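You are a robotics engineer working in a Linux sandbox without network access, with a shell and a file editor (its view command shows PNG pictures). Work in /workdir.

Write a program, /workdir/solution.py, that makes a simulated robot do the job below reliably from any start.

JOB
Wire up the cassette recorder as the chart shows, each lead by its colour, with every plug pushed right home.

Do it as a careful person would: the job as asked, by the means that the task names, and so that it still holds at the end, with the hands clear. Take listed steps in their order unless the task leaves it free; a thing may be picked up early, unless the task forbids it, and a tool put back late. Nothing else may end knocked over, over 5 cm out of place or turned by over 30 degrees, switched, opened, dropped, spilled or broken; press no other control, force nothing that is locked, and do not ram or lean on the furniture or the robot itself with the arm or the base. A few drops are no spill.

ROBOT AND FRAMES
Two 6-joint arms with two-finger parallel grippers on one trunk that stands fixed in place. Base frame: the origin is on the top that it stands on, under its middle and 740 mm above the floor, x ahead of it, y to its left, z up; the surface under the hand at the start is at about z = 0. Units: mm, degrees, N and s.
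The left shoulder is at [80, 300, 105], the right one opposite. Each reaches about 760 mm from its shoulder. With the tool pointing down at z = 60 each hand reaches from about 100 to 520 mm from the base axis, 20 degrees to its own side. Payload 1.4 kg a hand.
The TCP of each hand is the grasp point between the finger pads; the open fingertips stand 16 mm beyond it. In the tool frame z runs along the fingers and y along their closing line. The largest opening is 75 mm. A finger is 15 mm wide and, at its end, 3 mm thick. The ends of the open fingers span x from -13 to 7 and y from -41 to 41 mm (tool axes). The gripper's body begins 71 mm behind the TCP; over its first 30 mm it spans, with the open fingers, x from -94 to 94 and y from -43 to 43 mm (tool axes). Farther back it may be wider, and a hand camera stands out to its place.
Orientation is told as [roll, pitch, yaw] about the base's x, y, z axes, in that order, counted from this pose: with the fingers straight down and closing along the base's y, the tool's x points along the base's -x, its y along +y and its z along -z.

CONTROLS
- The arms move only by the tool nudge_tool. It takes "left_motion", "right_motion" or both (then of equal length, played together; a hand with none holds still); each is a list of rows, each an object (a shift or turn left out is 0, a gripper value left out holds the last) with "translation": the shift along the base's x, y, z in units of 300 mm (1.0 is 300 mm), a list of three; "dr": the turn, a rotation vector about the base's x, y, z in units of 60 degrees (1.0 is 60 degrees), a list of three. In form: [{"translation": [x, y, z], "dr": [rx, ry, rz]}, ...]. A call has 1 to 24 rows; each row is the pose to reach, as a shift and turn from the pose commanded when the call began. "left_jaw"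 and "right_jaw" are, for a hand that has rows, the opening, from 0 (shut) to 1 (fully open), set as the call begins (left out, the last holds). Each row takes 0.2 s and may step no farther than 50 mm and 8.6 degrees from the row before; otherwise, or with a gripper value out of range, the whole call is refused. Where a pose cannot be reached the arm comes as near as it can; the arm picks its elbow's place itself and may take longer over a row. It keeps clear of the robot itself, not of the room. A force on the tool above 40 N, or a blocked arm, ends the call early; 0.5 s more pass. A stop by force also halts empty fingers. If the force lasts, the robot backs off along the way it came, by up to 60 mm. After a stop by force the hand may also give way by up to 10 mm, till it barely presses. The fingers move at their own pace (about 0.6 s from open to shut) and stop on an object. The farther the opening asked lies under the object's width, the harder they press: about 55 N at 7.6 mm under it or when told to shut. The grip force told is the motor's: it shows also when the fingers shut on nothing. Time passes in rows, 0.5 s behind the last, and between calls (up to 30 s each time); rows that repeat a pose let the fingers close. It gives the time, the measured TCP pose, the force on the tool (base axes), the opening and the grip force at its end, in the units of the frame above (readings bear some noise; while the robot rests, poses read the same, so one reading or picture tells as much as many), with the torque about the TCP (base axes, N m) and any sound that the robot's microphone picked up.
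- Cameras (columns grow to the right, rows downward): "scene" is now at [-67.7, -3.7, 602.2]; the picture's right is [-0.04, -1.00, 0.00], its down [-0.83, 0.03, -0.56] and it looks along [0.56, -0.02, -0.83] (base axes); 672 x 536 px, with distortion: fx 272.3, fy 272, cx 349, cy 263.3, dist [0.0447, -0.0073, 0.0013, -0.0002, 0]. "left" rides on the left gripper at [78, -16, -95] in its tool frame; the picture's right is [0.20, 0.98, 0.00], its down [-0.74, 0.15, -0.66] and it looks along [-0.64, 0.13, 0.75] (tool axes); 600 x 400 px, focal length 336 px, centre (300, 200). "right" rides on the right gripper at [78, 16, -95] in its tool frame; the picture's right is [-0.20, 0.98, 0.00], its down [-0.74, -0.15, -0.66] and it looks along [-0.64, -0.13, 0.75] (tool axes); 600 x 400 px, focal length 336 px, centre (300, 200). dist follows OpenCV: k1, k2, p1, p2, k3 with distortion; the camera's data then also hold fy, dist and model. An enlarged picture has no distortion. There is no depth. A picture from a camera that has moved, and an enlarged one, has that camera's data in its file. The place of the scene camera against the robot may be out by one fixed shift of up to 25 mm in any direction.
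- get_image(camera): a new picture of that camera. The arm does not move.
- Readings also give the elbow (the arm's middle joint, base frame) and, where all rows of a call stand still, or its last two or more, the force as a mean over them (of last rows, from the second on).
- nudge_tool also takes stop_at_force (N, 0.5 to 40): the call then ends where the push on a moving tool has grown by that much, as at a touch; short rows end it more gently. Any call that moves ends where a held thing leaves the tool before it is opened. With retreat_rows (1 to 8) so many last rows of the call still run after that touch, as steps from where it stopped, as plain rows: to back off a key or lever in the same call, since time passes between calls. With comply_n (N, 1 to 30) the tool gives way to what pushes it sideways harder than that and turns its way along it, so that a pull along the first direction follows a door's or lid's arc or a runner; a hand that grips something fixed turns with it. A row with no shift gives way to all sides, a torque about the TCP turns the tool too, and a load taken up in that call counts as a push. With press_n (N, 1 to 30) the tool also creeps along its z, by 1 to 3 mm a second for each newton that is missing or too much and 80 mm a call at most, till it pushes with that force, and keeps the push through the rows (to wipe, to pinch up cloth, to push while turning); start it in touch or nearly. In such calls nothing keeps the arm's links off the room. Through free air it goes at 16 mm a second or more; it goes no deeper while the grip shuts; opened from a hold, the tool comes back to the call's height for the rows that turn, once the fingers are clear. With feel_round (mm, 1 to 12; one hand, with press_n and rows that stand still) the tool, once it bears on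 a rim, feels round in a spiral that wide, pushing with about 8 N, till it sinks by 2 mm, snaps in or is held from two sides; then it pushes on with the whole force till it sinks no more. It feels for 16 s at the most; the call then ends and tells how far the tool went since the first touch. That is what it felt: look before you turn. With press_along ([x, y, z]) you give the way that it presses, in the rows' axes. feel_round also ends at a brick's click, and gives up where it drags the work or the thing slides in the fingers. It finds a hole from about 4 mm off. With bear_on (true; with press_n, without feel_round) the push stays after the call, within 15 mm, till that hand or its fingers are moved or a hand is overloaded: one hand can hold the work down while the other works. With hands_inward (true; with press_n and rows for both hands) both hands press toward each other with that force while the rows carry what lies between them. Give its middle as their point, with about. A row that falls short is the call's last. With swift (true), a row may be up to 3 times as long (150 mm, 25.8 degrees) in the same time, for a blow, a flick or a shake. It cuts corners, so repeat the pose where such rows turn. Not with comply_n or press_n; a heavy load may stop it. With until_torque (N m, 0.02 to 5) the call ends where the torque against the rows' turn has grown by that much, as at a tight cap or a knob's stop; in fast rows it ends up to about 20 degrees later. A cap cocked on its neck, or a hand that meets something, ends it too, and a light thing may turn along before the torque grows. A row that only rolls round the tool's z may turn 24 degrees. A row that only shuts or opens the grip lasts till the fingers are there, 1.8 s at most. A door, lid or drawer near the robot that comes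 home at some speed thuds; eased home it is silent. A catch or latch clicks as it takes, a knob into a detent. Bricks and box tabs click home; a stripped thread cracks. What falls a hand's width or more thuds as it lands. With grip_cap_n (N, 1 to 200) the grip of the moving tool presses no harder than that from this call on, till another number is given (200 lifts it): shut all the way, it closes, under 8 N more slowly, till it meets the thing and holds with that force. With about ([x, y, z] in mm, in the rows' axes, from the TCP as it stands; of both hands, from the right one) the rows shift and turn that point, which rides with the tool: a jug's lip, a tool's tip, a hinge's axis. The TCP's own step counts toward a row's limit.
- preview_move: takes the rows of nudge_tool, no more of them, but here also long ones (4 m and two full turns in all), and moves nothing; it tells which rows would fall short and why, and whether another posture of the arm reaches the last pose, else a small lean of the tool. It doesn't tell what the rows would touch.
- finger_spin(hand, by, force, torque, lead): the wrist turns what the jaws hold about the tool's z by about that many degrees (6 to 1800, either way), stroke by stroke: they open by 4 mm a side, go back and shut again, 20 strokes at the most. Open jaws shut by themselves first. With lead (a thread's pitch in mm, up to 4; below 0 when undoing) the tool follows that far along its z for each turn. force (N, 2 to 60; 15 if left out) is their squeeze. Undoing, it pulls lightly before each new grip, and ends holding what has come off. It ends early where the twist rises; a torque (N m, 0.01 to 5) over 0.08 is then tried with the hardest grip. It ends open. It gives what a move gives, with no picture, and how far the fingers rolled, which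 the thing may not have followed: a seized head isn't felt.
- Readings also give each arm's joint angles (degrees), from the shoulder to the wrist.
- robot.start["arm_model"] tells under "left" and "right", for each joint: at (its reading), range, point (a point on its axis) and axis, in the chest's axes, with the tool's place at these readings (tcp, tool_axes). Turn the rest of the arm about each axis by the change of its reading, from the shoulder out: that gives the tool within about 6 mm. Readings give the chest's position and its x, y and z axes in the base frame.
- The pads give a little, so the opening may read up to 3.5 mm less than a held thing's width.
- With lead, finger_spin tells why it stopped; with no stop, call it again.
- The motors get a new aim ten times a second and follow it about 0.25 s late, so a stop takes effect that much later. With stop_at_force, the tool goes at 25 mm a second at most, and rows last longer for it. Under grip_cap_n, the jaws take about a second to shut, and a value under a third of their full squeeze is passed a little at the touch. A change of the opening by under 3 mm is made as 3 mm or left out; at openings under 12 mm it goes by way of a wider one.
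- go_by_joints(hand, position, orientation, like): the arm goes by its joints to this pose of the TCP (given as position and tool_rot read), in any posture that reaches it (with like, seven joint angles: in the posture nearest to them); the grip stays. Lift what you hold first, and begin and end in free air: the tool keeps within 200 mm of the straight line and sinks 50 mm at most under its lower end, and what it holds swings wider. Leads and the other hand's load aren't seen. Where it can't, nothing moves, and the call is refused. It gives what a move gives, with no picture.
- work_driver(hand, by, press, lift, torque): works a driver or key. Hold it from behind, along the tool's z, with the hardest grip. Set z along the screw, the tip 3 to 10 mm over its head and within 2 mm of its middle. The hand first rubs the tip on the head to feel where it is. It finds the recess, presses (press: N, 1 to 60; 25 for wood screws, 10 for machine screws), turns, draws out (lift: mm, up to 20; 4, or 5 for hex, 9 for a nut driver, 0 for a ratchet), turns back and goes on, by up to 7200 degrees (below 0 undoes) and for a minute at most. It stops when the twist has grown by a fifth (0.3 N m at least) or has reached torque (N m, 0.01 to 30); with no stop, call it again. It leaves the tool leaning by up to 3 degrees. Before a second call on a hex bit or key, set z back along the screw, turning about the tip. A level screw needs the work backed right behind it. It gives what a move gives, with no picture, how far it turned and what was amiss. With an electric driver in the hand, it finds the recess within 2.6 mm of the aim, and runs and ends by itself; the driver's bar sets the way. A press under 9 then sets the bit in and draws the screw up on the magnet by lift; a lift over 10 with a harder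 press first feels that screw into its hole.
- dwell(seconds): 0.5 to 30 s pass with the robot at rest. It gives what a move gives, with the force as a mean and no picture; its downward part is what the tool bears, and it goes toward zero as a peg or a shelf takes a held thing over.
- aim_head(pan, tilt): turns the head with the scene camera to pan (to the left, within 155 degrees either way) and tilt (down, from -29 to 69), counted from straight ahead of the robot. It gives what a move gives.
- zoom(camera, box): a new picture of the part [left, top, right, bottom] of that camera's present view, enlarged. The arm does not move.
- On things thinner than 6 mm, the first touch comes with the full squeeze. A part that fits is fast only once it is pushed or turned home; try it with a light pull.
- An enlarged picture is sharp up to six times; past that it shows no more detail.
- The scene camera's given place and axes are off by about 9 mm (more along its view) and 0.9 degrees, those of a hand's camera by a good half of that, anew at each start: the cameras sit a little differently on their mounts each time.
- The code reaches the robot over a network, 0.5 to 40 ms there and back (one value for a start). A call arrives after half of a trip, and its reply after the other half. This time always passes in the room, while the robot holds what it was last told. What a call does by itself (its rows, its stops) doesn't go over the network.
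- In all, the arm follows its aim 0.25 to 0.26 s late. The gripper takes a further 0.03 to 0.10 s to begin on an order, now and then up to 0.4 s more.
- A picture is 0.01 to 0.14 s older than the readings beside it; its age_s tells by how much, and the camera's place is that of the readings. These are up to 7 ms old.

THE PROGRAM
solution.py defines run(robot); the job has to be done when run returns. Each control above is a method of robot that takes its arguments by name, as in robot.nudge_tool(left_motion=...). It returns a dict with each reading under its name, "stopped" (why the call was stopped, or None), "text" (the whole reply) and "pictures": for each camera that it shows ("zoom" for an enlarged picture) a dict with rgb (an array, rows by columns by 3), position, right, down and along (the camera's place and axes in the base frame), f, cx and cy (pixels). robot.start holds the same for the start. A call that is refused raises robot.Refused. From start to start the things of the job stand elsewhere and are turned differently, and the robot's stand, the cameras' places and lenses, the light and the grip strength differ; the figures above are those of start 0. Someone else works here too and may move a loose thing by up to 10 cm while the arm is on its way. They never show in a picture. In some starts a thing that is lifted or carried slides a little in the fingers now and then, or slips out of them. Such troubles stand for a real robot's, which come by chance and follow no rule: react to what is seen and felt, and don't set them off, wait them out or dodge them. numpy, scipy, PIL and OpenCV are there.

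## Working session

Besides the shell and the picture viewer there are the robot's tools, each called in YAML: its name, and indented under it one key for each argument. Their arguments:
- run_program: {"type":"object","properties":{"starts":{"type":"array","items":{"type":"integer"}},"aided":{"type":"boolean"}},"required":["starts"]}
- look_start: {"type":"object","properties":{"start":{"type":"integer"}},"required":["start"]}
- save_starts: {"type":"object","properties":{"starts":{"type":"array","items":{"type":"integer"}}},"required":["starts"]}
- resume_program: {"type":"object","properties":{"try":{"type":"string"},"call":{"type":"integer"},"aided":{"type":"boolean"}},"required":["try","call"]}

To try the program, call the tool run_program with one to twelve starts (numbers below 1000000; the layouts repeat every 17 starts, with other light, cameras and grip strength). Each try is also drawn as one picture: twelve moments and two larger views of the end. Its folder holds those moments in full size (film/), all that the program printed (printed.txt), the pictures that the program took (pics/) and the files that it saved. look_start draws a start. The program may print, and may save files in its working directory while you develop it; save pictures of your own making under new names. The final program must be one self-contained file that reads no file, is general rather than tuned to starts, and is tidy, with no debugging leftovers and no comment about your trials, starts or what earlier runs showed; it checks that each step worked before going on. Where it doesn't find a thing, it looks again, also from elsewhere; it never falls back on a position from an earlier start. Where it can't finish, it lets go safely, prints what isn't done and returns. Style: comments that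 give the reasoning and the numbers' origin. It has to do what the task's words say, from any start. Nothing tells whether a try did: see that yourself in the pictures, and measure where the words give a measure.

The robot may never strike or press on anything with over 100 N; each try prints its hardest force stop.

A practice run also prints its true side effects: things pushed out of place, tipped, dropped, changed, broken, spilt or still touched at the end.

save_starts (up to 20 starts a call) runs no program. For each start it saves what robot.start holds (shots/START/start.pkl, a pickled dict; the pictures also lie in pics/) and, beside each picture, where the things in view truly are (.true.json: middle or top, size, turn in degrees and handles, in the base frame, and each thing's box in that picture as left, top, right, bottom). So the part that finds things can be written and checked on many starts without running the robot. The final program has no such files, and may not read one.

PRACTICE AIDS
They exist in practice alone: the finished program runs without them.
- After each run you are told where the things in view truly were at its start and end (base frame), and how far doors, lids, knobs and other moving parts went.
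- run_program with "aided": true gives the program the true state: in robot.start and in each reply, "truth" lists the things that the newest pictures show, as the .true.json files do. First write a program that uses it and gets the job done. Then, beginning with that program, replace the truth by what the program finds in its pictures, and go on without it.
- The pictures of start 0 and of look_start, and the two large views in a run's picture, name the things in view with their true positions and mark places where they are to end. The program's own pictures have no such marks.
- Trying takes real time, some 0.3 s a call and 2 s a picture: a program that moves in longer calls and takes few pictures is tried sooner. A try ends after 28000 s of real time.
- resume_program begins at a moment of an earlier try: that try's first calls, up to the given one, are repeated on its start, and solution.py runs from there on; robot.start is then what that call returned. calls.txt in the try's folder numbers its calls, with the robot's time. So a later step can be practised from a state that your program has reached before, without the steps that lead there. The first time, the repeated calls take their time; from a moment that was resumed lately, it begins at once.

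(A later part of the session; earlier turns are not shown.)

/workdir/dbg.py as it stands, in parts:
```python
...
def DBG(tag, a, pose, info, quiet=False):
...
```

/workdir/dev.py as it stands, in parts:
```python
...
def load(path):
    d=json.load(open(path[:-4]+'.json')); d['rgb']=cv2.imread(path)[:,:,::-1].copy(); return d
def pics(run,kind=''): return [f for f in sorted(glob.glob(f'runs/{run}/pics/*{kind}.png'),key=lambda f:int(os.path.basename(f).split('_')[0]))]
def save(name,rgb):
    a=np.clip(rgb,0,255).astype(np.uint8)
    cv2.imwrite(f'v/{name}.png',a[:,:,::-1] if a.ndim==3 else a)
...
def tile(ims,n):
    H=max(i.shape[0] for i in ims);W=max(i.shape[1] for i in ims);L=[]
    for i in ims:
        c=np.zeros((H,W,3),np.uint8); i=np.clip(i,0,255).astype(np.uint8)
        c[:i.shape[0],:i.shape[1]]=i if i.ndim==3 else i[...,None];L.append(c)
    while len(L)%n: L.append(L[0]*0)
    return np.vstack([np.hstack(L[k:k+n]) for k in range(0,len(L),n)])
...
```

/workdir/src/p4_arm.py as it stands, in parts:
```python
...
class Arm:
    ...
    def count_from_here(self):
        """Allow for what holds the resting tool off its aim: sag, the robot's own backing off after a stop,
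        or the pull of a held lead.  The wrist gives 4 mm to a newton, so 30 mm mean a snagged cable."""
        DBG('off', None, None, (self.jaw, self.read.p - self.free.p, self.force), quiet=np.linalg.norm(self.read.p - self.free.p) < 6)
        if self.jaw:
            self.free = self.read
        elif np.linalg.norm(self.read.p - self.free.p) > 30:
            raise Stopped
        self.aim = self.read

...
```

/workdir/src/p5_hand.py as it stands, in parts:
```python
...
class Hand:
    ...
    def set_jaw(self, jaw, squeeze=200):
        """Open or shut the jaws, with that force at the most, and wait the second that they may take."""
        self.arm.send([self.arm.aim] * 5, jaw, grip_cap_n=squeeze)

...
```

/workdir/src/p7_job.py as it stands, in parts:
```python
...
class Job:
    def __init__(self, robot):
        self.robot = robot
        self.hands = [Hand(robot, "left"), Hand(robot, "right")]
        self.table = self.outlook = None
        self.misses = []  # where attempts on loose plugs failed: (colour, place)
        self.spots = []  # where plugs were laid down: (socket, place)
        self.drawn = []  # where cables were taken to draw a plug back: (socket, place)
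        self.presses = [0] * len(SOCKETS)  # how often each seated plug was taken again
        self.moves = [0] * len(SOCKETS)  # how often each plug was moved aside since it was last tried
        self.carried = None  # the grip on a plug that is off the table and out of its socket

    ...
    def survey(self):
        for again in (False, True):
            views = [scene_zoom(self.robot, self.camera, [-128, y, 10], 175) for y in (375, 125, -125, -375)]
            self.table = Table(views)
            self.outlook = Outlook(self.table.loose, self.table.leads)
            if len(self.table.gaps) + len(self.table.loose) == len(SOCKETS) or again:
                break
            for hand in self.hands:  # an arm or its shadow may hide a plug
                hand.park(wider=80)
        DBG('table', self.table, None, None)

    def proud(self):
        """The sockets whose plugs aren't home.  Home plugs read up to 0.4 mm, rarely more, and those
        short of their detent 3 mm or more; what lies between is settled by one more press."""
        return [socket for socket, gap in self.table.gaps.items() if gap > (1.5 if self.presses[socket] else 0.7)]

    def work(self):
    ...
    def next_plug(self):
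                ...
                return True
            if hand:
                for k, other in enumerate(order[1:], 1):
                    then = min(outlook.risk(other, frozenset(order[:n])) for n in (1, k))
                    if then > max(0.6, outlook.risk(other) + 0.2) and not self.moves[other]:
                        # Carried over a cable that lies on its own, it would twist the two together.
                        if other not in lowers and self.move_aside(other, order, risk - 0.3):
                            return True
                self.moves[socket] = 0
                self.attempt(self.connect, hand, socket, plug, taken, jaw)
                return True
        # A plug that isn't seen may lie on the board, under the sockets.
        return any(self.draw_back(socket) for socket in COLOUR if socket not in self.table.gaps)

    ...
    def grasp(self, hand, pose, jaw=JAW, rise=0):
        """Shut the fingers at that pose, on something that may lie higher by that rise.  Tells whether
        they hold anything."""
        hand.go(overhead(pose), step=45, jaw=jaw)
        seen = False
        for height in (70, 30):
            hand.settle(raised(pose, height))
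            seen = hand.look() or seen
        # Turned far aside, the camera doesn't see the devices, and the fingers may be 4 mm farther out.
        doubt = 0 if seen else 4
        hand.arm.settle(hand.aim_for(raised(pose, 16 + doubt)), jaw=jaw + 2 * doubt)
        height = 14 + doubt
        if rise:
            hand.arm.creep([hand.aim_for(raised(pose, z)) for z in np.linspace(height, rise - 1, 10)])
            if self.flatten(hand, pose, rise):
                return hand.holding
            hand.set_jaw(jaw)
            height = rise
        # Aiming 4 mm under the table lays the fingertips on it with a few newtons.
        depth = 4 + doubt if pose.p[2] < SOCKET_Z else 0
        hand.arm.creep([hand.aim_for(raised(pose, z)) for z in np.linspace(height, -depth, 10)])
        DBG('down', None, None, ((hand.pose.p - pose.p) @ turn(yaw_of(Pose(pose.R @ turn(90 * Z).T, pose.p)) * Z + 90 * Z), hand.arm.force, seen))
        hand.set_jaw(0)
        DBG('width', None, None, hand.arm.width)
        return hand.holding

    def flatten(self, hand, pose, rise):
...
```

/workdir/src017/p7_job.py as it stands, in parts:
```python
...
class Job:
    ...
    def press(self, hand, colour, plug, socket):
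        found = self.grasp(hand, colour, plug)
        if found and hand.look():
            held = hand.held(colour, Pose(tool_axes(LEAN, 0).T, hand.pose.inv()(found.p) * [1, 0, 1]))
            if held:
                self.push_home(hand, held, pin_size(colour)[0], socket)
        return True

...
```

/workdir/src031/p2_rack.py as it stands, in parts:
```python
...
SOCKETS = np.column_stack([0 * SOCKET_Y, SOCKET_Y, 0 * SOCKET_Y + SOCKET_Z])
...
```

run_program:
  starts: [1028,1032,1033,1034,1035,1036,1038,1043,1045]

```text
start 1028: the program ran to its end; ended at 1126 s after 924 calls; force stops 0; side effects: none; picture: runs/036_start1028/film.png
truly, at the start (base frame, mm): white lead middle [167.0, 111.0, 5.0]; white plug middle [270.0, 120.0, 7.0], turned -99.0 degrees; white plug middle [254.0, 62.0, 7.0], turned -101.0 degrees; red lead middle [245.0, 67.0, 3.0]; red plug middle [345.0, 90.0, 6.0], turned -95.0 degrees; red plug middle [340.0, 30.0, 6.0], turned -95.0 degrees; blue lead middle [176.0, 169.0, 3.0]; blue plug middle [258.0, 230.0, 6.0], turned -71.0 degrees; blue plug middle [278.0, 173.0, 6.0], turned -71.0 degrees; green lead middle [180.0, -233.0, 4.0]; green plug middle [281.0, -234.0, 7.0], turned -106.0 degrees; green plug middle [265.0, -292.0, 6.0], turned -108.0 degrees; yellow lead middle [248.0, -46.0, 3.0]; yellow plug middle [344.0, -13.0, 6.0], turned -88.0 degrees; yellow plug middle [346.0, -73.0, 6.0], turned -88.0 degrees; black lead middle [198.0, -167.0, 4.0]
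truly, at the end (base frame, mm): white lead middle [322.0, 178.0, 39.0]; white plug middle [392.0, 224.0, 38.0], turned -90.0 degrees; white plug middle [393.0, 69.0, 38.0], turned -90.0 degrees; red lead middle [303.0, 102.0, 23.0]; red plug middle [393.0, 176.0, 38.0], turned -90.0 degrees; red plug middle [393.0, 25.0, 38.0], turned -90.0 degrees; blue lead middle [310.0, 207.0, 20.0]; blue plug middle [393.0, 300.0, 38.0], turned -90.0 degrees; blue plug middle [393.0, 113.0, 38.0], turned -91.0 degrees; green lead middle [311.0, -204.0, 22.0]; green plug middle [393.0, -107.0, 38.0], turned -90.0 degrees; green plug middle [393.0, -304.0, 38.0], turned -90.0 degrees; yellow lead middle [303.0, -93.0, 20.0]; yellow plug middle [393.0, -19.0, 38.0], turned -90.0 degrees; yellow plug middle [393.0, -165.0, 38.0], turned -90.0 degrees; black lead middle [306.0, -146.0, 21.0]
All six leads are plugged in and home.

start 1032: the program ran to its end; ended at 709 s after 569 calls; force stops 0; side effects: none; picture: runs/036_start1032/film.png
truly, at the start (base frame, mm): white lead middle [239.0, 43.0, 3.0]; white plug middle [333.0, 82.0, 6.0], turned -85.0 degrees; white plug middle [338.0, 22.0, 6.0], turned -85.0 degrees; red lead middle [231.0, -38.0, 3.0]; red plug middle [331.0, -18.0, 6.0], turned -96.0 degrees; red plug middle [325.0, -78.0, 6.0], turned -96.0 degrees; blue lead middle [239.0, 167.0, 3.0]; blue plug middle [332.0, 207.0, 6.0], turned -84.0 degrees; blue plug middle [338.0, 147.0, 6.0], turned -84.0 degrees; green lead middle [251.0, -345.0, 3.0]; green plug middle [352.0, -350.0, 6.0], turned -108.0 degrees; green plug middle [331.0, -407.0, 6.0], turned -111.0 degrees; yellow lead middle [251.0, -165.0, 3.0]; yellow plug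 middle [345.0, -126.0, 6.0], turned -84.0 degrees; yellow plug middle [351.0, -186.0, 6.0], turned -84.0 degrees; black lead middle [213.0, -255.0, 3.0]
truly, at the end (base frame, mm): white lead middle [304.0, 47.0, 20.0]; white plug middle [393.0, 124.0, 38.0], turned -90.0 degrees; white plug middle [393.0, -31.0, 38.0], turned -90.0 degrees; red lead middle [303.0, 1.0, 21.0]; red plug middle [393.0, 76.0, 38.0], turned -90.0 degrees; red plug middle [393.0, -75.0, 38.0], turned -90.0 degrees; blue lead middle [308.0, 106.0, 25.0]; blue plug middle [393.0, 200.0, 38.0], turned -90.0 degrees; blue plug middle [393.0, 13.0, 38.0], turned -90.0 degrees; green lead middle [310.0, -306.0, 26.0]; green plug middle [393.0, -207.0, 38.0], turned -90.0 degrees; green plug middle [393.0, -404.0, 38.0], turned -91.0 degrees; yellow lead middle [303.0, -192.0, 20.0]; yellow plug middle [393.0, -119.0, 38.0], turned -90.0 degrees; yellow plug middle [393.0, -265.0, 38.0], turned -91.0 degrees; black lead middle [305.0, -246.0, 22.0]
All six leads are plugged in and home.

start 1033: the program ran to its end; ended at 770 s after 631 calls; force stops 0; side effects: none; picture: runs/036_start1033/film.png
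truly, at the start (base frame, mm): white lead middle [236.0, 121.0, 3.0]; white plug middle [337.0, 148.0, 6.0], turned -108.0 degrees; white plug middle [318.0, 91.0, 6.0], turned -108.0 degrees; red lead middle [254.0, 2.0, 3.0]; red plug middle [348.0, 43.0, 6.0], turned -83.0 degrees; red plug middle [355.0, -16.0, 6.0], turned -83.0 degrees; blue lead middle [129.0, 129.0, 3.0]; blue plug middle [219.0, 176.0, 6.0], turned -80.0 degrees; blue plug middle [230.0, 117.0, 6.0], turned -80.0 degrees; green lead middle [178.0, -350.0, 3.0]; green plug middle [260.0, -289.0, 6.0], turned -71.0 degrees; green plug middle [280.0, -346.0, 6.0], turned -71.0 degrees; yellow lead middle [199.0, -85.0, 3.0]; yellow plug middle [299.0, -67.0, 6.0], turned -96.0 degrees; yellow plug middle [292.0, -127.0, 6.0], turned -97.0 degrees; black lead middle [204.0, -164.0, 3.0]
truly, at the end (base frame, mm): white lead middle [308.0, 109.0, 21.0]; white plug middle [393.0, 174.0, 38.0], turned -90.0 degrees; white plug middle [393.0, 19.0, 38.0], turned -90.0 degrees; red lead middle [310.0, 36.0, 21.0]; red plug middle [393.0, 126.0, 38.0], turned -90.0 degrees; red plug middle [393.0, -25.0, 38.0], turned -90.0 degrees; blue lead middle [314.0, 141.0, 25.0]; blue plug middle [393.0, 250.0, 38.0], turned -89.0 degrees; blue plug middle [393.0, 63.0, 38.0], turned -90.0 degrees; green lead middle [310.0, -256.0, 25.0]; green plug middle [393.0, -157.0, 38.0], turned -90.0 degrees; green plug middle [393.0, -354.0, 38.0], turned -90.0 degrees; yellow lead middle [304.0, -149.0, 20.0]; yellow plug middle [393.0, -69.0, 38.0], turned -90.0 degrees; yellow plug middle [393.0, -215.0, 38.0], turned -90.0 degrees; black lead middle [305.0, -196.0, 22.0]
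All six leads are plugged in and home.

start 1034: the program ran to its end; ended at 768 s after 606 calls; force stops 0; side effects: none; picture: runs/036_start1034/film.png
truly, at the start (base frame, mm): white lead middle [212.0, 130.0, 5.0]; white plug middle [314.0, 137.0, 6.0], turned -104.0 degrees; white plug middle [299.0, 79.0, 6.0], turned -105.0 degrees; red lead middle [241.0, -4.0, 3.0]; red plug middle [339.0, 26.0, 6.0], turned -90.0 degrees; red plug middle [339.0, -34.0, 6.0], turned -90.0 degrees; blue lead middle [188.0, 191.0, 4.0]; blue plug middle [265.0, 262.0, 6.0], turned -63.0 degrees; blue plug middle [286.0, 206.0, 7.0], turned -63.0 degrees; green lead middle [170.0, -305.0, 3.0]; green plug middle [264.0, -267.0, 6.0], turned -85.0 degrees; green plug middle [269.0, -327.0, 6.0], turned -85.0 degrees; yellow lead middle [186.0, -110.0, 3.0]; yellow plug middle [270.0, -51.0, 6.0], turned -73.0 degrees; yellow plug middle [288.0, -109.0, 6.0], turned -73.0 degrees; black lead middle [234.0, -143.0, 4.0]
truly, at the end (base frame, mm): white lead middle [304.0, 97.0, 20.0]; white plug middle [393.0, 174.0, 38.0], turned -90.0 degrees; white plug middle [393.0, 19.0, 38.0], turned -90.0 degrees; red lead middle [303.0, 51.0, 21.0]; red plug middle [393.0, 126.0, 38.0], turned -90.0 degrees; red plug middle [393.0, -25.0, 38.0], turned -90.0 degrees; blue lead middle [310.0, 158.0, 20.0]; blue plug middle [393.0, 250.0, 38.0], turned -90.0 degrees; blue plug middle [393.0, 63.0, 38.0], turned -91.0 degrees; green lead middle [310.0, -255.0, 25.0]; green plug middle [393.0, -157.0, 38.0], turned -90.0 degrees; green plug middle [393.0, -354.0, 38.0], turned -90.0 degrees; yellow lead middle [303.0, -142.0, 20.0]; yellow plug middle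 [393.0, -69.0, 38.0], turned -90.0 degrees; yellow plug middle [393.0, -215.0, 38.0], turned -90.0 degrees; black lead middle [305.0, -196.0, 22.0]
All six leads are plugged in and home.

start 1035: the program ran to its end; ended at 657 s after 514 calls; force stops 0; side effects: none; picture: runs/036_start1035/film.png
truly, at the start (base frame, mm): white lead middle [237.0, 117.0, 3.0]; white plug middle [337.0, 138.0, 6.0], turned -96.0 degrees; white plug middle [331.0, 78.0, 6.0], turned -96.0 degrees; red lead middle [259.0, -3.0, 3.0]; red plug middle [357.0, 27.0, 6.0], turned -90.0 degrees; red plug middle [357.0, -33.0, 6.0], turned -90.0 degrees; blue lead middle [255.0, 225.0, 3.0]; blue plug middle [348.0, 268.0, 6.0], turned -82.0 degrees; blue plug middle [356.0, 209.0, 6.0], turned -82.0 degrees; green lead middle [222.0, -350.0, 3.0]; green plug middle [318.0, -316.0, 6.0], turned -88.0 degrees; green plug middle [320.0, -376.0, 6.0], turned -88.0 degrees; yellow lead middle [255.0, -118.0, 3.0]; yellow plug middle [353.0, -87.0, 6.0], turned -90.0 degrees; yellow plug middle [353.0, -147.0, 6.0], turned -90.0 degrees; black lead middle [248.0, -265.0, 3.0]
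truly, at the end (base frame, mm): white lead middle [304.0, 97.0, 20.0]; white plug middle [393.0, 174.0, 38.0], turned -90.0 degrees; white plug middle [393.0, 19.0, 38.0], turned -90.0 degrees; red lead middle [303.0, 51.0, 21.0]; red plug middle [393.0, 126.0, 38.0], turned -90.0 degrees; red plug middle [393.0, -25.0, 38.0], turned -90.0 degrees; blue lead middle [308.0, 156.0, 25.0]; blue plug middle [393.0, 250.0, 38.0], turned -90.0 degrees; blue plug middle [393.0, 63.0, 38.0], turned -90.0 degrees; green lead middle [310.0, -256.0, 25.0]; green plug middle [393.0, -157.0, 38.0], turned -90.0 degrees; green plug middle [393.0, -354.0, 38.0], turned -90.0 degrees; yellow lead middle [303.0, -141.0, 20.0]; yellow plug middle [393.0, -69.0, 38.0], turned -90.0 degrees; yellow plug middle [393.0, -215.0, 38.0], turned -90.0 degrees; black lead middle [306.0, -196.0, 22.0]
All six leads are plugged in and home.

start 1036: the program ran to its end; ended at 757 s after 602 calls; force stops 0; side effects: none; picture: runs/036_start1036/film.png
truly, at the start (base frame, mm): white lead middle [177.0, 85.0, 3.0]; white plug middle [264.0, 137.0, 6.0], turned -77.0 degrees; white plug middle [278.0, 78.0, 6.0], turned -77.0 degrees; red lead middle [222.0, 0.0, 3.0]; red plug middle [319.0, 31.0, 6.0], turned -89.0 degrees; red plug middle [320.0, -29.0, 6.0], turned -89.0 degrees; blue lead middle [242.0, 227.0, 3.0]; blue plug middle [342.0, 247.0, 6.0], turned -96.0 degrees; blue plug middle [336.0, 187.0, 6.0], turned -96.0 degrees; green lead middle [170.0, -294.0, 3.0]; green plug middle [272.0, -300.0, 6.0], turned -111.0 degrees; green plug middle [251.0, -356.0, 6.0], turned -111.0 degrees; yellow lead middle [205.0, -85.0, 3.0]; yellow plug middle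 [307.0, -82.0, 6.0], turned -106.0 degrees; yellow plug middle [291.0, -140.0, 6.0], turned -106.0 degrees; black lead middle [240.0, -243.0, 3.0]
truly, at the end (base frame, mm): white lead middle [304.0, 97.0, 20.0]; white plug middle [393.0, 174.0, 38.0], turned -90.0 degrees; white plug middle [393.0, 19.0, 38.0], turned -90.0 degrees; red lead middle [303.0, 51.0, 21.0]; red plug middle [393.0, 126.0, 38.0], turned -90.0 degrees; red plug middle [393.0, -25.0, 38.0], turned -90.0 degrees; blue lead middle [308.0, 156.0, 25.0]; blue plug middle [393.0, 250.0, 38.0], turned -90.0 degrees; blue plug middle [393.0, 63.0, 38.0], turned -90.0 degrees; green lead middle [310.0, -256.0, 27.0]; green plug middle [393.0, -157.0, 38.0], turned -90.0 degrees; green plug middle [393.0, -354.0, 38.0], turned -91.0 degrees; yellow lead middle [303.0, -143.0, 20.0]; yellow plug middle [393.0, -69.0, 38.0], turned -90.0 degrees; yellow plug middle [393.0, -215.0, 38.0], turned -90.0 degrees; black lead middle [306.0, -189.0, 23.0]
All six leads are plugged in and home.

start 1038: the program ran to its end; ended at 838 s after 702 calls; force stops 0; side effects: none; picture: runs/036_start1038/film.png
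truly, at the start (base frame, mm): white lead middle [225.0, 105.0, 3.0]; white plug middle [314.0, 155.0, 6.0], turned -78.0 degrees; white plug middle [326.0, 97.0, 6.0], turned -78.0 degrees; red lead middle [226.0, 17.0, 3.0]; red plug middle [327.0, 31.0, 6.0], turned -100.0 degrees; red plug middle [317.0, -28.0, 6.0], turned -100.0 degrees; blue lead middle [237.0, 246.0, 3.0]; blue plug middle [330.0, 287.0, 6.0], turned -83.0 degrees; blue plug middle [337.0, 227.0, 6.0], turned -83.0 degrees; green lead middle [163.0, -349.0, 3.0]; green plug middle [243.0, -285.0, 6.0], turned -69.0 degrees; green plug middle [265.0, -341.0, 6.0], turned -69.0 degrees; yellow lead middle [191.0, -115.0, 3.0]; yellow plug middle [286.0, -78.0, 6.0], turned -86.0 degrees; yellow plug middle [290.0, -138.0, 6.0], turned -86.0 degrees; black lead middle [249.0, -262.0, 3.0]
truly, at the end (base frame, mm): white lead middle [304.0, 97.0, 20.0]; white plug middle [393.0, 174.0, 38.0], turned -90.0 degrees; white plug middle [393.0, 19.0, 38.0], turned -90.0 degrees; red lead middle [303.0, 51.0, 21.0]; red plug middle [393.0, 126.0, 38.0], turned -90.0 degrees; red plug middle [393.0, -25.0, 38.0], turned -90.0 degrees; blue lead middle [308.0, 157.0, 25.0]; blue plug middle [393.0, 250.0, 38.0], turned -90.0 degrees; blue plug middle [393.0, 63.0, 38.0], turned -90.0 degrees; green lead middle [310.0, -256.0, 24.0]; green plug middle [393.0, -157.0, 38.0], turned -90.0 degrees; green plug middle [393.0, -354.0, 38.0], turned -91.0 degrees; yellow lead middle [302.0, -141.0, 22.0]; yellow plug middle [393.0, -69.0, 38.0], turned -90.0 degrees; yellow plug middle [393.0, -215.0, 38.0], turned -90.0 degrees; black lead middle [306.0, -197.0, 20.0]
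All six leads are plugged in and home.

start 1043: the program ran to its end; ended at 784 s after 638 calls; force stops 1, the hardest at 40 N; side effects: none; picture: runs/036_start1043/film.png
truly, at the start (base frame, mm): white lead middle [144.0, 61.0, 3.0]; white plug middle [245.0, 73.0, 6.0], turned -100.0 degrees; white plug middle [234.0, 14.0, 7.0], turned -100.0 degrees; red lead middle [245.0, 18.0, 3.0]; red plug middle [337.0, 62.0, 6.0], turned -82.0 degrees; red plug middle [346.0, 3.0, 6.0], turned -82.0 degrees; blue lead middle [174.0, 228.0, 3.0]; blue plug middle [273.0, 252.0, 6.0], turned -94.0 degrees; blue plug middle [269.0, 192.0, 6.0], turned -94.0 degrees; green lead middle [236.0, -370.0, 3.0]; green plug middle [332.0, -334.0, 6.0], turned -87.0 degrees; green plug middle [335.0, -394.0, 6.0], turned -87.0 degrees; yellow lead middle [226.0, -96.0, 3.0]; yellow plug middle [324.0, -65.0, 6.0], turned -90.0 degrees; yellow plug middle [324.0, -125.0, 6.0], turned -90.0 degrees; black lead middle [182.0, -194.0, 3.0]
truly, at the end (base frame, mm): white lead middle [307.0, 102.0, 19.0]; white plug middle [393.0, 174.0, 38.0], turned -90.0 degrees; white plug middle [393.0, 19.0, 38.0], turned -90.0 degrees; red lead middle [304.0, 50.0, 20.0]; red plug middle [393.0, 126.0, 38.0], turned -90.0 degrees; red plug middle [393.0, -25.0, 38.0], turned -90.0 degrees; blue lead middle [308.0, 156.0, 24.0]; blue plug middle [393.0, 250.0, 38.0], turned -90.0 degrees; blue plug middle [393.0, 63.0, 38.0], turned -90.0 degrees; green lead middle [310.0, -256.0, 25.0]; green plug middle [393.0, -157.0, 38.0], turned -89.0 degrees; green plug middle [393.0, -354.0, 38.0], turned -90.0 degrees; yellow lead middle [303.0, -142.0, 20.0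]; yellow plug middle [393.0, -69.0, 38.0], turned -90.0 degrees; yellow plug middle [393.0, -215.0, 38.0], turned -91.0 degrees; black lead middle [306.0, -196.0, 20.0]
All six leads are plugged in and home.

start 1045: the program ran to its end; ended at 784 s after 624 calls; force stops 0; side effects: none; picture: runs/036_start1045/film.png
truly, at the start (base frame, mm): white lead middle [167.0, 111.0, 5.0]; white plug middle [270.0, 120.0, 7.0], turned -99.0 degrees; white plug middle [254.0, 62.0, 7.0], turned -101.0 degrees; red lead middle [245.0, 67.0, 3.0]; red plug middle [345.0, 90.0, 6.0], turned -95.0 degrees; red plug middle [340.0, 30.0, 6.0], turned -95.0 degrees; blue lead middle [176.0, 169.0, 3.0]; blue plug middle [258.0, 230.0, 6.0], turned -71.0 degrees; blue plug middle [278.0, 173.0, 6.0], turned -71.0 degrees; green lead middle [180.0, -233.0, 4.0]; green plug middle [281.0, -234.0, 7.0], turned -106.0 degrees; green plug middle [265.0, -292.0, 6.0], turned -108.0 degrees; yellow lead middle [248.0, -46.0, 3.0]; yellow plug middle [344.0, -13.0, 6.0], turned -88.0 degrees; yellow plug middle [346.0, -73.0, 6.0], turned -88.0 degrees; black lead middle [198.0, -167.0, 4.0]
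truly, at the end (base frame, mm): white lead middle [305.0, 154.0, 22.0]; white plug middle [393.0, 224.0, 38.0], turned -90.0 degrees; white plug middle [393.0, 69.0, 38.0], turned -90.0 degrees; red lead middle [304.0, 100.0, 20.0]; red plug middle [393.0, 176.0, 38.0], turned -90.0 degrees; red plug middle [393.0, 25.0, 38.0], turned -90.0 degrees; blue lead middle [309.0, 207.0, 23.0]; blue plug middle [393.0, 300.0, 38.0], turned -90.0 degrees; blue plug middle [393.0, 113.0, 38.0], turned -90.0 degrees; green lead middle [310.0, -204.0, 24.0]; green plug middle [393.0, -107.0, 38.0], turned -90.0 degrees; green plug middle [393.0, -304.0, 38.0], turned -90.0 degrees; yellow lead middle [306.0, -107.0, 22.0]; yellow plug middle [393.0, -19.0, 38.0], turned -90.0 degrees; yellow plug middle [393.0, -165.0, 38.0], turned -90.0 degrees; black lead middle [306.0, -136.0, 24.0]
All six leads are plugged in and home.
```

```bash
cd /workdir; grep -h " off \| stop " runs/036_start*/log.txt | cut -c1-200 | awk 'NR<=40'; python3 sm.py 036_start1028 | cut -c1-230; grep " table " runs/036_start1028/log.txt | tail -4 | cut -c1-200; python3 sm.py -q 036_start1043 | cut -c1-230
```

```text
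579 off (0, ([ -4.1, -27.6,   0.9]), ([-0.5, -5.6,  0.5]))
586 off (0, ([ -6. , -52.5,  -2.7]), ([ -2.9, -11. ,   2.5]))
666 off (0, ([  1. , -20.1,   1.6]), ([ 1.2, -5.1, -0.2]))
673 off (0, ([ -1.6, -36.2,  -1.9]), ([-0.5, -9.7, -1. ]))
132 stop (left, None, ["left hand out of reach, approached as far as the arm can: row 3 (row 3: the arm would meet the robots body; short by 5.0 mm and 0.0 degrees)"], ([-0.3,  0. ,  0.5]))
392 stop (right, stopped in row 4 (right hand): the force on the tool passed its limit at 40 N (the readings are from after the stop); the commanded pose is now the measured one, [], ([-0.4,  0.3, -0.
== 036_start1028
21 T0+12 X[1 4 4 8 3 2 5 10] 1(-122,115,-9)l c0.24/0 r3.5 H(27 -10 0 0.53) E(5.9 -0. 0.2) P20/22N:0.3
66 T1+11 X[3 4 4 8 4 3 2 10] 9(-46,-76,2)r c0.0/0 r3.29 H(26 -10 1 0.69) E(5. 0.2 0.2) P20/20N:0.1
106 T2+10 X[3 4 4 8 4 3 2 10] 3(-116,174,20)l c0.01/0 r3.0 d(-3.3 1.1) H(26 -10 0 0.64) E(4.5 -0.2 -0.1) P24/24N:0.1
147 T3+9 X[8 10] 0(-132,246,60)N c1.0/0 r4.38 SHIFT[0 left -131.6 245.8 60 -95. 190. 36 -5 -25. 0. 21.0] d(-3.8 1.) S[30 10]
177 T3+9 X[8 10] 0(-89,206,40)l c1.0/0 r2.62 SHIFT[0 left -89.1 205.6 40 -65. 170. 19 -14 -25. 0. 21.0] S[-30 -10]
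207 T3+9 X[4 8 0 10] 7(-99,-134,4)r c0.12/0 r2.27 H(26 -10 1 0.62) L2.3 E(2.4 0.8 -0.2) P20/20N:0.1
252 T4+8 X[4 8 0 10] 8(-109,-242,-60)l c0.22/0 r2.72 SHIFT[11 right -141.7 -295.1 -53 -80. -311.7 -34 -14 -25. 0. 21.0]
282 T4+8 X[4 8 0 10] 8(-86,-244,-59)r c0.91/0 r2.98 SHIFT[8 right -85.5 -244. -59 -125. -236.1 -42 -14 -25. 0. 21.0] S[0 -10]
312 T4+8 X[4 8 0 10] 8(-124,-243,-66)l c0.52/0 r3.03 PINCH[1.5 12.4] S[0 10] H(26 -10 0 0.62) E(4.9 0.2 0.2) P20/20N:0.5
358 T5+7 X[4 0] 11(-120,-271,-61)r c0.0/0 r2.27 H(29 -10 -0 0.58) E(5. 0.1 -0.1) P20/16N:-0.6
397 T6+6 X[4 0] 10(-64,-231,-45)r c0.06/0 r1.76 PINCH[1.5 12.4] H(28 -10 0 0.62) L1.8 E(4.6 0.1 0.1) P20/19N:-0.4
438 T7+5 X[4 0] 6(-27,-2,36)r c0.13/0 r1.64 S[-30 0] H(26 -10 1 0.70) E(5.6 0.1 0.2) P20/20N:0.1
475 T8+4 X[4 0] 4(-94,22,-49)l c1.24/0 r2.59 SHIFT[4 left -94.1 22. -49 -95. 111. -36 -14 -25. 0. 21.0] S[-10 0]
502 T8+4 X[4 0] 4(-96,111,-39)l c0.17/0 r1.41 SHIFT[2 left -42.7 87.1 16 -80. 62.8 24 -14 -46. 0. 21.0] S[-10 0]
529 T8+4 X[4 0] 4(-96,111,-39)l c0.14/0 r0.45 S[-10 0] H(26 -10 0 0.49) E(4.7 -0. 0.4) P20/19N:-0.4
567 T9+3 0(-59,181,23)l c1.01/0 r1.49 S[0 -10] OFF[0 -4.1 -27.6 0.9 -0.5 -5.6 0.5] H(30 -10 -0 0.57) L30.0 L29.7 OFF[0 -6. -52.5 -2.7 -2.9 -11. 2.5] ASIDE[0 -80. 240. 46]
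602 T9+3 0(-75,239,44)l c1.0/0 r1.15 SHIFT[0 left -75.1 239.4 44 -95. 280. 58 -14 -25. 0. 21.0] S[0 30]
628 T9+3 0(-83,258,54)l c1.0/0 r1.29 SHIFT[0 left -83.3 258.2 54 -95. 300. 63 -14 -25. 0. 21.0] S[0 10]
654 T9+3 0(-72,268,53)l c0.98/0 r1.25 d(-2.6 1.) S[0 10] OFF[0 1. -20.1 1.6 1.2 -5.1 -0.2] H(27 -10 0 0.67) L19.9 L19.5 OFF[0 -1.6 -36.2 -1.9 -0.5 -9.7 -1.] ASIDE[0 -95. 260. 57]
689 T9+3 0(-91,258,55)l c1.0/0 r1.3 SHIFT[0 left -90.7 258.3 55 -110. 170. 48 -14 -25. 0. 21.0] S[0 20]
715 T9+3 0(-106,184,47)l c1.01/0 r1.26 SHIFT[0 left -106.4 184. 47 -50. 200. 20 -32 -25. 0. 21.0] S[-40 10]
741 T9+3 0(-49,199,20)l c0.12/0 r0.15 PINCH[1.5 12.4] S[0 -10] H(28 -10 1 0.63) L2.6 E(6.5 0.2 0.3) P20/23N:0.2
782 T10+2 2(-78,62,24)l c0.01/0 r0.03 S[-10 0] H(28 -10 -0 0.66) E(5.5 -0.1 0.2) P20/22N:0.3
817 T11+1 5(-46,17,-36)l c0.02/0 r0.03 H(27 -11 1 0.51) E(4.5 0.5 0.1) P20/18N:-0.4
853 T12+0 
741 table (gaps, 1:0.5 3:-0.4 4:0.0 6:-0.2 7:-0.5 8:-0.7 9:0.2 10:-0.6 11:-0.7, poses, 0@-49/199/20/6 2@-78/61/23/0 5@-47/23/23/0, loose, 3)
782 table (gaps, 0:-0.5 1:0.6 3:-0.4 4:0.0 6:-0.2 7:-0.5 8:-0.7 9:0.2 10:-0.6 11:-0.7, poses, 2@-78/62/24/0 5@-47/23/23/0, loose, 2)
817 table (gaps, 0:-0.5 1:0.5 2:-0.1 3:-0.4 4:0.0 6:-0.2 7:-0.5 8:-0.7 9:0.2 10:-0.6 11:-0.7, poses, 5@-46/17/-36/0, loose, 1)
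853 table (gaps, 0:-0.5 1:0.5 2:-0.2 3:-0.4 4:0.1 5:-0.5 6:-0.2 7:-0.5 8:-0.7 9:0.2 10:-0.6 11:-0.7, poses, , loose, 0)
== 036_start1043
102 T2+10 5(-32,55,16)r c0.79/0 r2.91 d(2.2 13.6) W0.0
129 T2+10 0(-120,298,-3)l c0.0/0 r3.55 STOP[left None "left hand out of reach approached as far as the a]
230 T4+8 PROUD[4 left 0] d(0.5 3.8) P20/18N:0.6
383 T7+5 8(-36,-274,-6)r c0.07/0 r2.39 STOP[right stopped in row 4 right hand: the force on the tool pas]
450 T8+4 2(-42,117,17)l c1.0/0 r1.72 SHIFT[2 left -42.1 117.2 17 -50. 172. 36 -14 -46. 0. 21.0] d(-2.7 0.5) S[0 10]
627 T12+0 
```

```bash
cd /workdir && python3 - <<'E'
from dev import *
z=pics('036_start1028','zoom')
S=[f for f in z if json.load(open(f[:-4]+'.json'))['position'][2]>500][7:]
save('a',tile([load(S[k])['rgb'] for k in (-23,-19,-15,-11,-7,-3)],3))
E
```

```text
(no output)
```

View /workdir/v/a.png

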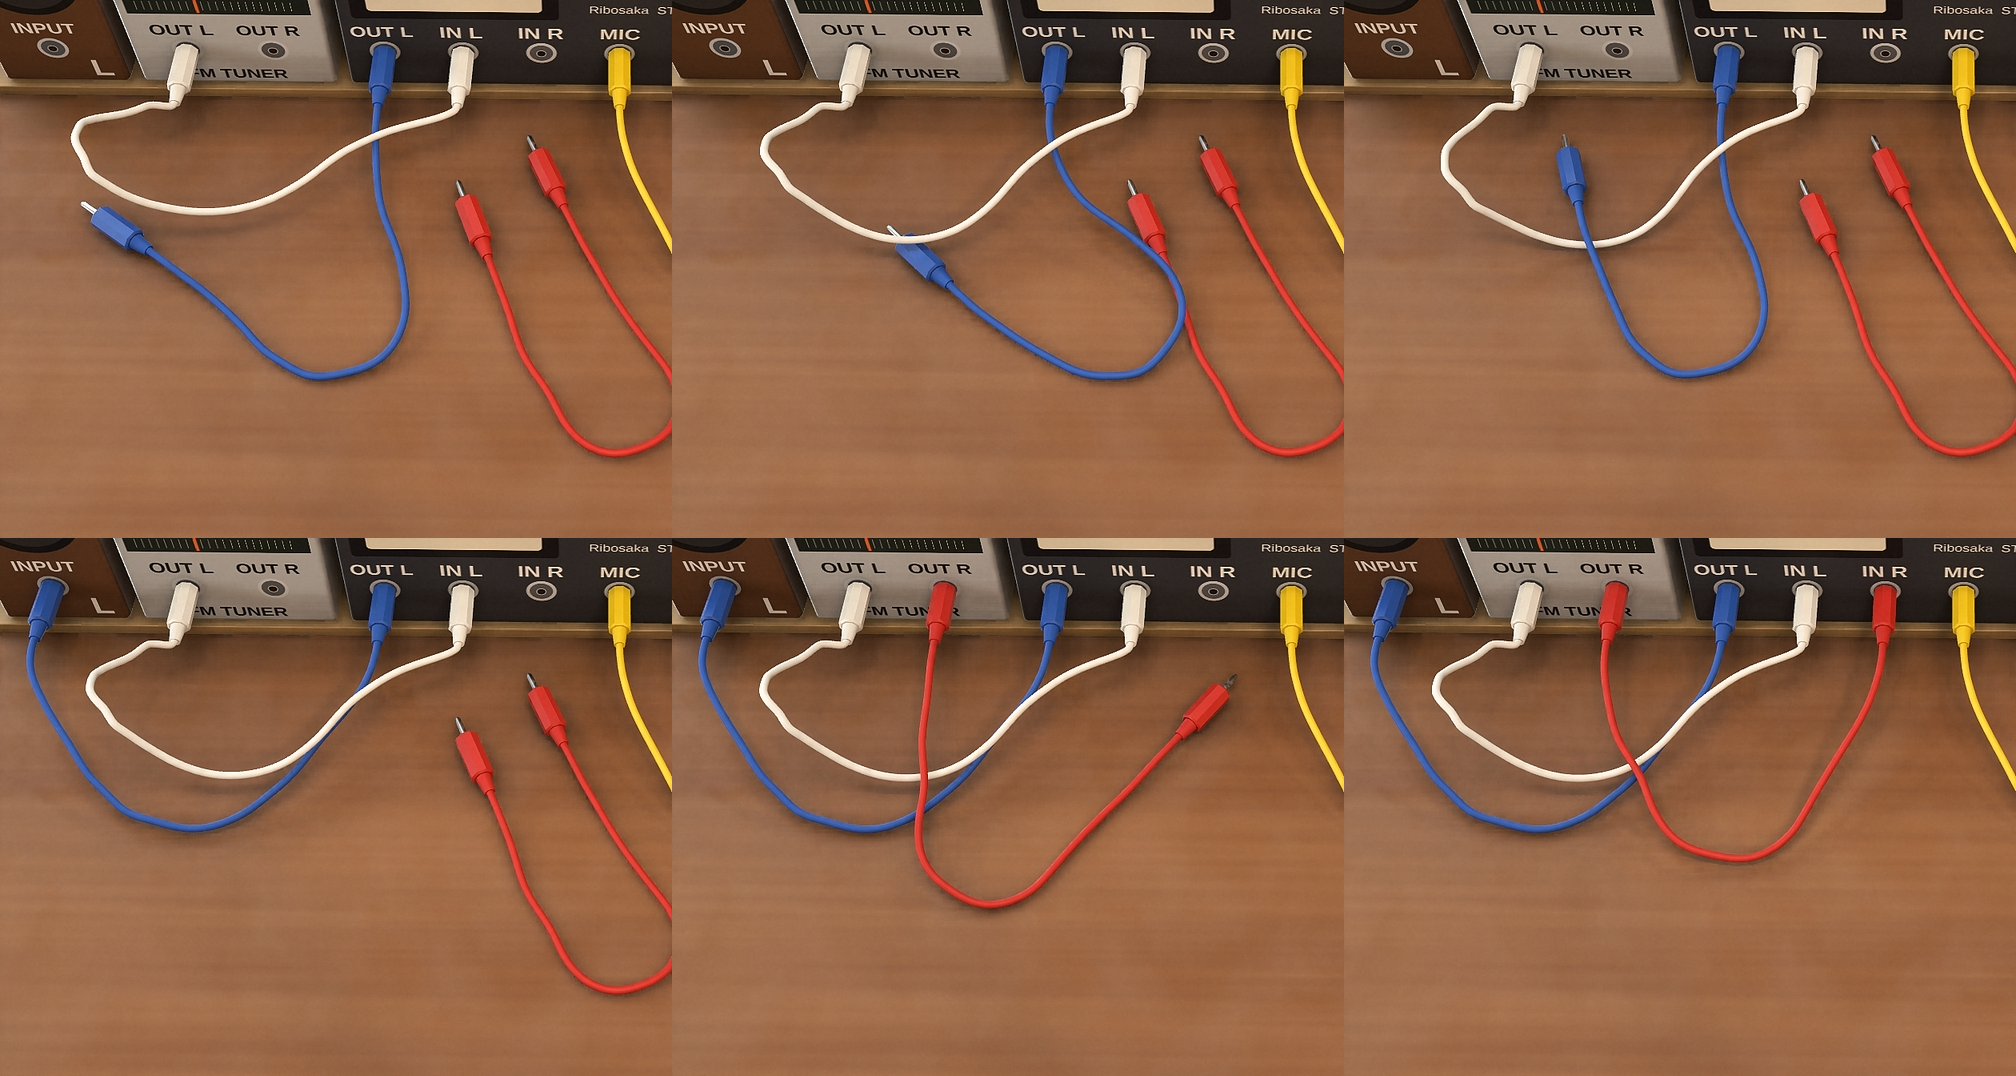

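```bash
cd /workdir && python3 - <<'E'
import glob,re,numpy as np,collections
G=[]
for r in sorted(glob.glob('runs/036_*')+glob.glob('runs/027_*')+glob.glob('runs/025_*')):
    h=collections.defaultdict(list)
    for l in open(r+'/log.txt'):
        if ' table ' in l:
            for k,v in re.findall(r'(\d+):(-?[\d.]+)',l): h[int(k)].append(float(v))
    for k,v in h.items():
        d=max(v)-v[0]; G.append((k,d,max(v),v[-1],np.median(v)))
        if d>=.35 and max(v)>=.3 and k not in(7,10): print(r[5:],k,v)
G=np.array(G)
for k in range(12):
    m=G[G[:,0]==k]; print(k,'median',np.percentile(m[:,4],[0,50,100]).round(2),'max',np.sort(m[:,2])[-6:])
E
cat > solution.py <<'E'
def run(robot):
    for cap in (15, 200):
        r = robot.nudge_tool(right_motion=[{}] * 5, right_jaw=0, grip_cap_n=cap)
        print(cap, r["stopped"], r["right_position"], r["right_ft_force"], r["right_gripper_width"], r["right_grasp_force"])
E
```

```text
025_start18 11 [-0.4, -0.4, -0.5, 0.3, -0.2, -0.4, -0.4]
025_start48 8 [-0.7, -0.7, 0.1, 0.4, 0.1, 0.2, 0.5, 0.4, 0.5, 0.4]
025_start60 9 [-0.2, -0.0, 0.1, 0.9, 0.5, 0.4, 0.2, 0.2, -0.1, 0.1, 0.1]
025_start66 4 [-0.3, -0.2, -0.2, -0.3, -0.3, -0.2, -0.3, 0.3, 0.3, 0.3]
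027_start74 4 [-0.1, -0.1, 0.5, 0.2, 0.2, 0.2, 0.2, 0.2, 0.1, 0.1, 0.1, 0.1]
027_start76 11 [-0.3, -0.3, -0.3, 0.4, -0.3, -0.3, -0.2, -0.2, -0.3, -0.2, -0.3]
027_start76 4 [-0.2, 0.2, 0.3, 0.3]
036_start1028 1 [-0.2, -0.2, -0.2, -0.2, 0.1, 0.4, 0.4, 0.4, 0.3, 0.4, 0.3, 0.3, 0.0, 0.0, 0.0, 0.3, -0.2, -0.1, 0.1, 0.5, 0.5, 0.6, 0.5, 0.5]
036_start1032 6 [-0.5, -0.2, -0.2, 0.2, 0.2, 0.2, -0.0, -0.0, 0.2, 0.2, 0.2, 0.3]
036_start1043 4 [-0.2, -0.2, 0.7, 0.6, 0.5, 0.7, 0.4, 0.4, 0.4, 0.4, 0.4, 0.2, 0.1, 0.0, 0.1, 0.1, 0.1]
0 median [-0.8 -0.5  0.1] max [-0.   0.1  0.1  0.2  0.4  6.4]
1 median [-0.3  0.   0.3] max [0.2 0.2 0.2 0.2 0.4 0.6]
2 median [-0.7 -0.2  0.1] max [0.1 0.1 0.1 0.2 0.2 0.2]
3 median [-0.8 -0.5 -0.1] max [-0.2 -0.1 -0.1 -0.   0.1  0.2]
4 median [-0.5 -0.1  0.4] max [0.3 0.3 0.3 0.4 0.5 0.7]
5 median [-0.8  -0.5  -0.15] max [-0.3 -0.2 -0.2 -0.1 -0.1 -0. ]
6 median [-0.6  0.   0.2] max [0.2 0.2 0.2 0.3 0.4 0.5]
7 median [-0.65  0.2   0.6 ] max [0.5 0.5 0.5 0.6 0.6 0.7]
8 median [-0.9 -0.6  0.3] max [-0.4 -0.4 -0.4 -0.4  0.2  0.5]
9 median [-0.4  0.   0.3] max [0.2 0.2 0.3 0.4 0.4 0.9]
10 median [-0.6  -0.15  0.5 ] max [0.3 0.3 0.3 0.4 0.5 0.6]
11 median [-0.9 -0.6  2.2] max [-0.4 -0.3 -0.2  0.3  0.4  3.9]
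```

resume_program:
  try: "031_start1026"
  call: 556

```text
start 1026: the program ran to its end; ended at 760 s after 2 calls; force stops 0; side effects: green lead a is still touched; picture: runs/037_start1026/film.png
truly, at the start (base frame, mm): white lead middle [144.0, 61.0, 3.0]; white plug middle [245.0, 73.0, 6.0], turned -100.0 degrees; white plug middle [234.0, 14.0, 7.0], turned -100.0 degrees; red lead middle [245.0, 18.0, 3.0]; red plug middle [337.0, 62.0, 6.0], turned -82.0 degrees; red plug middle [346.0, 3.0, 6.0], turned -82.0 degrees; blue lead middle [174.0, 228.0, 3.0]; blue plug middle [273.0, 252.0, 6.0], turned -94.0 degrees; blue plug middle [269.0, 192.0, 6.0], turned -94.0 degrees; green lead middle [236.0, -370.0, 3.0]; green plug middle [332.0, -334.0, 6.0], turned -87.0 degrees; green plug middle [335.0, -394.0, 6.0], turned -87.0 degrees; yellow lead middle [226.0, -96.0, 3.0]; yellow plug middle [324.0, -65.0, 6.0], turned -90.0 degrees; yellow plug middle [324.0, -125.0, 6.0], turned -90.0 degrees; black lead middle [182.0, -194.0, 3.0]
truly, at the end (base frame, mm): white lead middle [307.0, 100.0, 17.0]; white plug middle [393.0, 174.0, 38.0], turned -90.0 degrees; white plug middle [393.0, 19.0, 38.0], turned -91.0 degrees; red lead middle [260.0, 12.0, 3.0]; red plug middle [349.0, 65.0, 7.0], turned -81.0 degrees; red plug middle [361.0, 4.0, 7.0], turned -73.0 degrees; blue lead middle [271.0, 264.0, 14.0]; blue plug middle [393.0, 250.0, 38.0], turned -90.0 degrees; blue plug middle [286.0, 166.0, 7.0], turned -140.0 degrees; green lead middle [281.0, -351.0, 15.0]; green plug middle [356.0, -320.0, 7.0], turned -95.0 degrees; yellow lead middle [303.0, -142.0, 20.0]; yellow plug middle [393.0, -69.0, 38.0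], turned -90.0 degrees; yellow plug middle [393.0, -215.0, 38.0], turned -90.0 degrees; black lead middle [306.0, -197.0, 20.0]; black plug middle [391.0, -113.0, 38.0], turned -90.0 degrees
15 None [343.7, -318.9, 14.1] [-0.4, -0.3, 0.9] 12.2 15.6
200 None [343.7, -319.2, 14.1] [-0.3, -0.3, 0.2] 11.5 58.0
```

```bash
cd /workdir && sed -i 's/(15, 200)/(200,)/' solution.py && cat solution.py
```

```text
def run(robot):
    for cap in (200,):
        r = robot.nudge_tool(right_motion=[{}] * 5, right_jaw=0, grip_cap_n=cap)
        print(cap, r["stopped"], r["right_position"], r["right_ft_force"], r["right_gripper_width"], r["right_grasp_force"])
```

resume_program:
  try: "031_start1026"
  call: 556

```text
start 1026: the program ran to its end; ended at 757 s after 1 calls; force stops 1, the hardest at 40 N; side effects: green lead a is still touched; picture: runs/038_start1026/film.png
truly, at the start (base frame, mm): white lead middle [144.0, 61.0, 3.0]; white plug middle [245.0, 73.0, 6.0], turned -100.0 degrees; white plug middle [234.0, 14.0, 7.0], turned -100.0 degrees; red lead middle [245.0, 18.0, 3.0]; red plug middle [337.0, 62.0, 6.0], turned -82.0 degrees; red plug middle [346.0, 3.0, 6.0], turned -82.0 degrees; blue lead middle [174.0, 228.0, 3.0]; blue plug middle [273.0, 252.0, 6.0], turned -94.0 degrees; blue plug middle [269.0, 192.0, 6.0], turned -94.0 degrees; green lead middle [236.0, -370.0, 3.0]; green plug middle [332.0, -334.0, 6.0], turned -87.0 degrees; green plug middle [335.0, -394.0, 6.0], turned -87.0 degrees; yellow lead middle [226.0, -96.0, 3.0]; yellow plug middle [324.0, -65.0, 6.0], turned -90.0 degrees; yellow plug middle [324.0, -125.0, 6.0], turned -90.0 degrees; black lead middle [182.0, -194.0, 3.0]
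truly, at the end (base frame, mm): white lead middle [307.0, 100.0, 17.0]; white plug middle [393.0, 174.0, 38.0], turned -90.0 degrees; white plug middle [393.0, 19.0, 38.0], turned -91.0 degrees; red lead middle [260.0, 12.0, 3.0]; red plug middle [349.0, 65.0, 7.0], turned -81.0 degrees; red plug middle [361.0, 4.0, 7.0], turned -73.0 degrees; blue lead middle [271.0, 264.0, 14.0]; blue plug middle [393.0, 250.0, 38.0], turned -90.0 degrees; blue plug middle [286.0, 166.0, 7.0], turned -140.0 degrees; green lead middle [282.0, -350.0, 15.0]; green plug middle [358.0, -320.0, 8.0], turned -95.0 degrees; yellow lead middle [303.0, -142.0, 20.0]; yellow plug middle [393.0, -69.0, 38.0], turned -90.0 degrees; yellow plug middle [393.0, -215.0, 38.0], turned -90.0 degrees; black lead middle [306.0, -197.0, 20.0]; black plug middle [391.0, -113.0, 38.0], turned -90.0 degrees
200 stopped in row 3 (right hand): the force on the tool passed its limit at 40 N (the readings are from after the stop); the commanded pose is now the measured one [345.4, -319.0, 15.4] [0.1, -0.3, -0.1] 11.2 57.4
```

```bash
cd /workdir && python3 - <<'E'
import glob,re,numpy as np,collections
D=[];n=0
for r in sorted(glob.glob('runs/036_*')+glob.glob('runs/027_*')+glob.glob('runs/025_*')):
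    h=collections.defaultdict(list); n+=1
    for l in open(r+'/log.txt'):
        if ' table ' in l:
            for k,v in re.findall(r'(\d+):(-?[\d.]+)',l): h[int(k)].append(float(v))
    D+=[max(v)-v[0] for v in h.values()]
print(n,np.sort(D)[-25:].round(1))
def sub(f,a,b):
    s=open(f).read(); assert s.count(a)==1,(f,a,s.count(a)); open(f,'w').write(s.replace(a,b))
sub('src/p4_arm.py','''or the pull of a held lead.  The wrist gives 4 mm to a newton, so 30 mm mean a snagged cable."""''',
'''or the pull of a held lead.  The wrist gives 4 mm to a newton, so 15 mm mean a snagged cable."""''')
sub('src/p4_arm.py','self.free.p) > 30:','self.free.p) > 15:')
sub('src/p7_job.py','''        hand.set_jaw(0)
        DBG('width', None, None, hand.arm.width)
        return hand.holding
''','''        hand.set_jaw(0, squeeze=15)  # shut hard at once, the jaws can jolt the arm into a stop by force
        hand.set_jaw(0)
        DBG('width', None, None, hand.arm.width)
        return hand.holding
''')
sub('src/p7_job.py','''        self.presses = [0] * len(SOCKETS)  # how often each seated plug was taken again
''','''        self.first_gaps = {}  # how far each seated plug stood off when it was first seen in its socket
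        self.presses = [0] * len(SOCKETS)  # how often each seated plug was taken again
''')
sub('src/p7_job.py','''        DBG('table', self.table, None, None)
''','''        self.first_gaps = {socket: self.first_gaps.get(socket, gap) for socket, gap in self.table.gaps.items()}
        DBG('table', self.table, None, None)
''')
sub('src/p7_job.py','''        short of their detent 3 mm or more; what lies between is settled by one more press."""
        return [socket for socket, gap in self.table.gaps.items() if gap > (1.5 if self.presses[socket] else 0.7)]
''','''        short of their detent 3 mm or more.  What lies between, or has crept out, gets one more press."""
        return [socket for socket, gap in self.table.gaps.items()
                if gap > (1.5 if self.presses[socket] else 0.7 + min(self.first_gaps[socket], 0))]
''')
sub('src/p7_job.py','''                self.moves[socket] = 0
''','''                # This cable may come to lie across the other plugs, so each may be moved once more.
                self.moves = [0 if other == socket else min(count, 1) for other, count in enumerate(self.moves)]
''')
E
./mk.sh && echo built
```

```text
33 [0.6 0.6 0.6 0.6 0.6 0.6 0.6 0.7 0.7 0.7 0.7 0.7 0.8 0.8 0.8 0.8 0.8 0.9
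 0.9 0.9 1.  1.  1.1 1.1 1.2]
built
```

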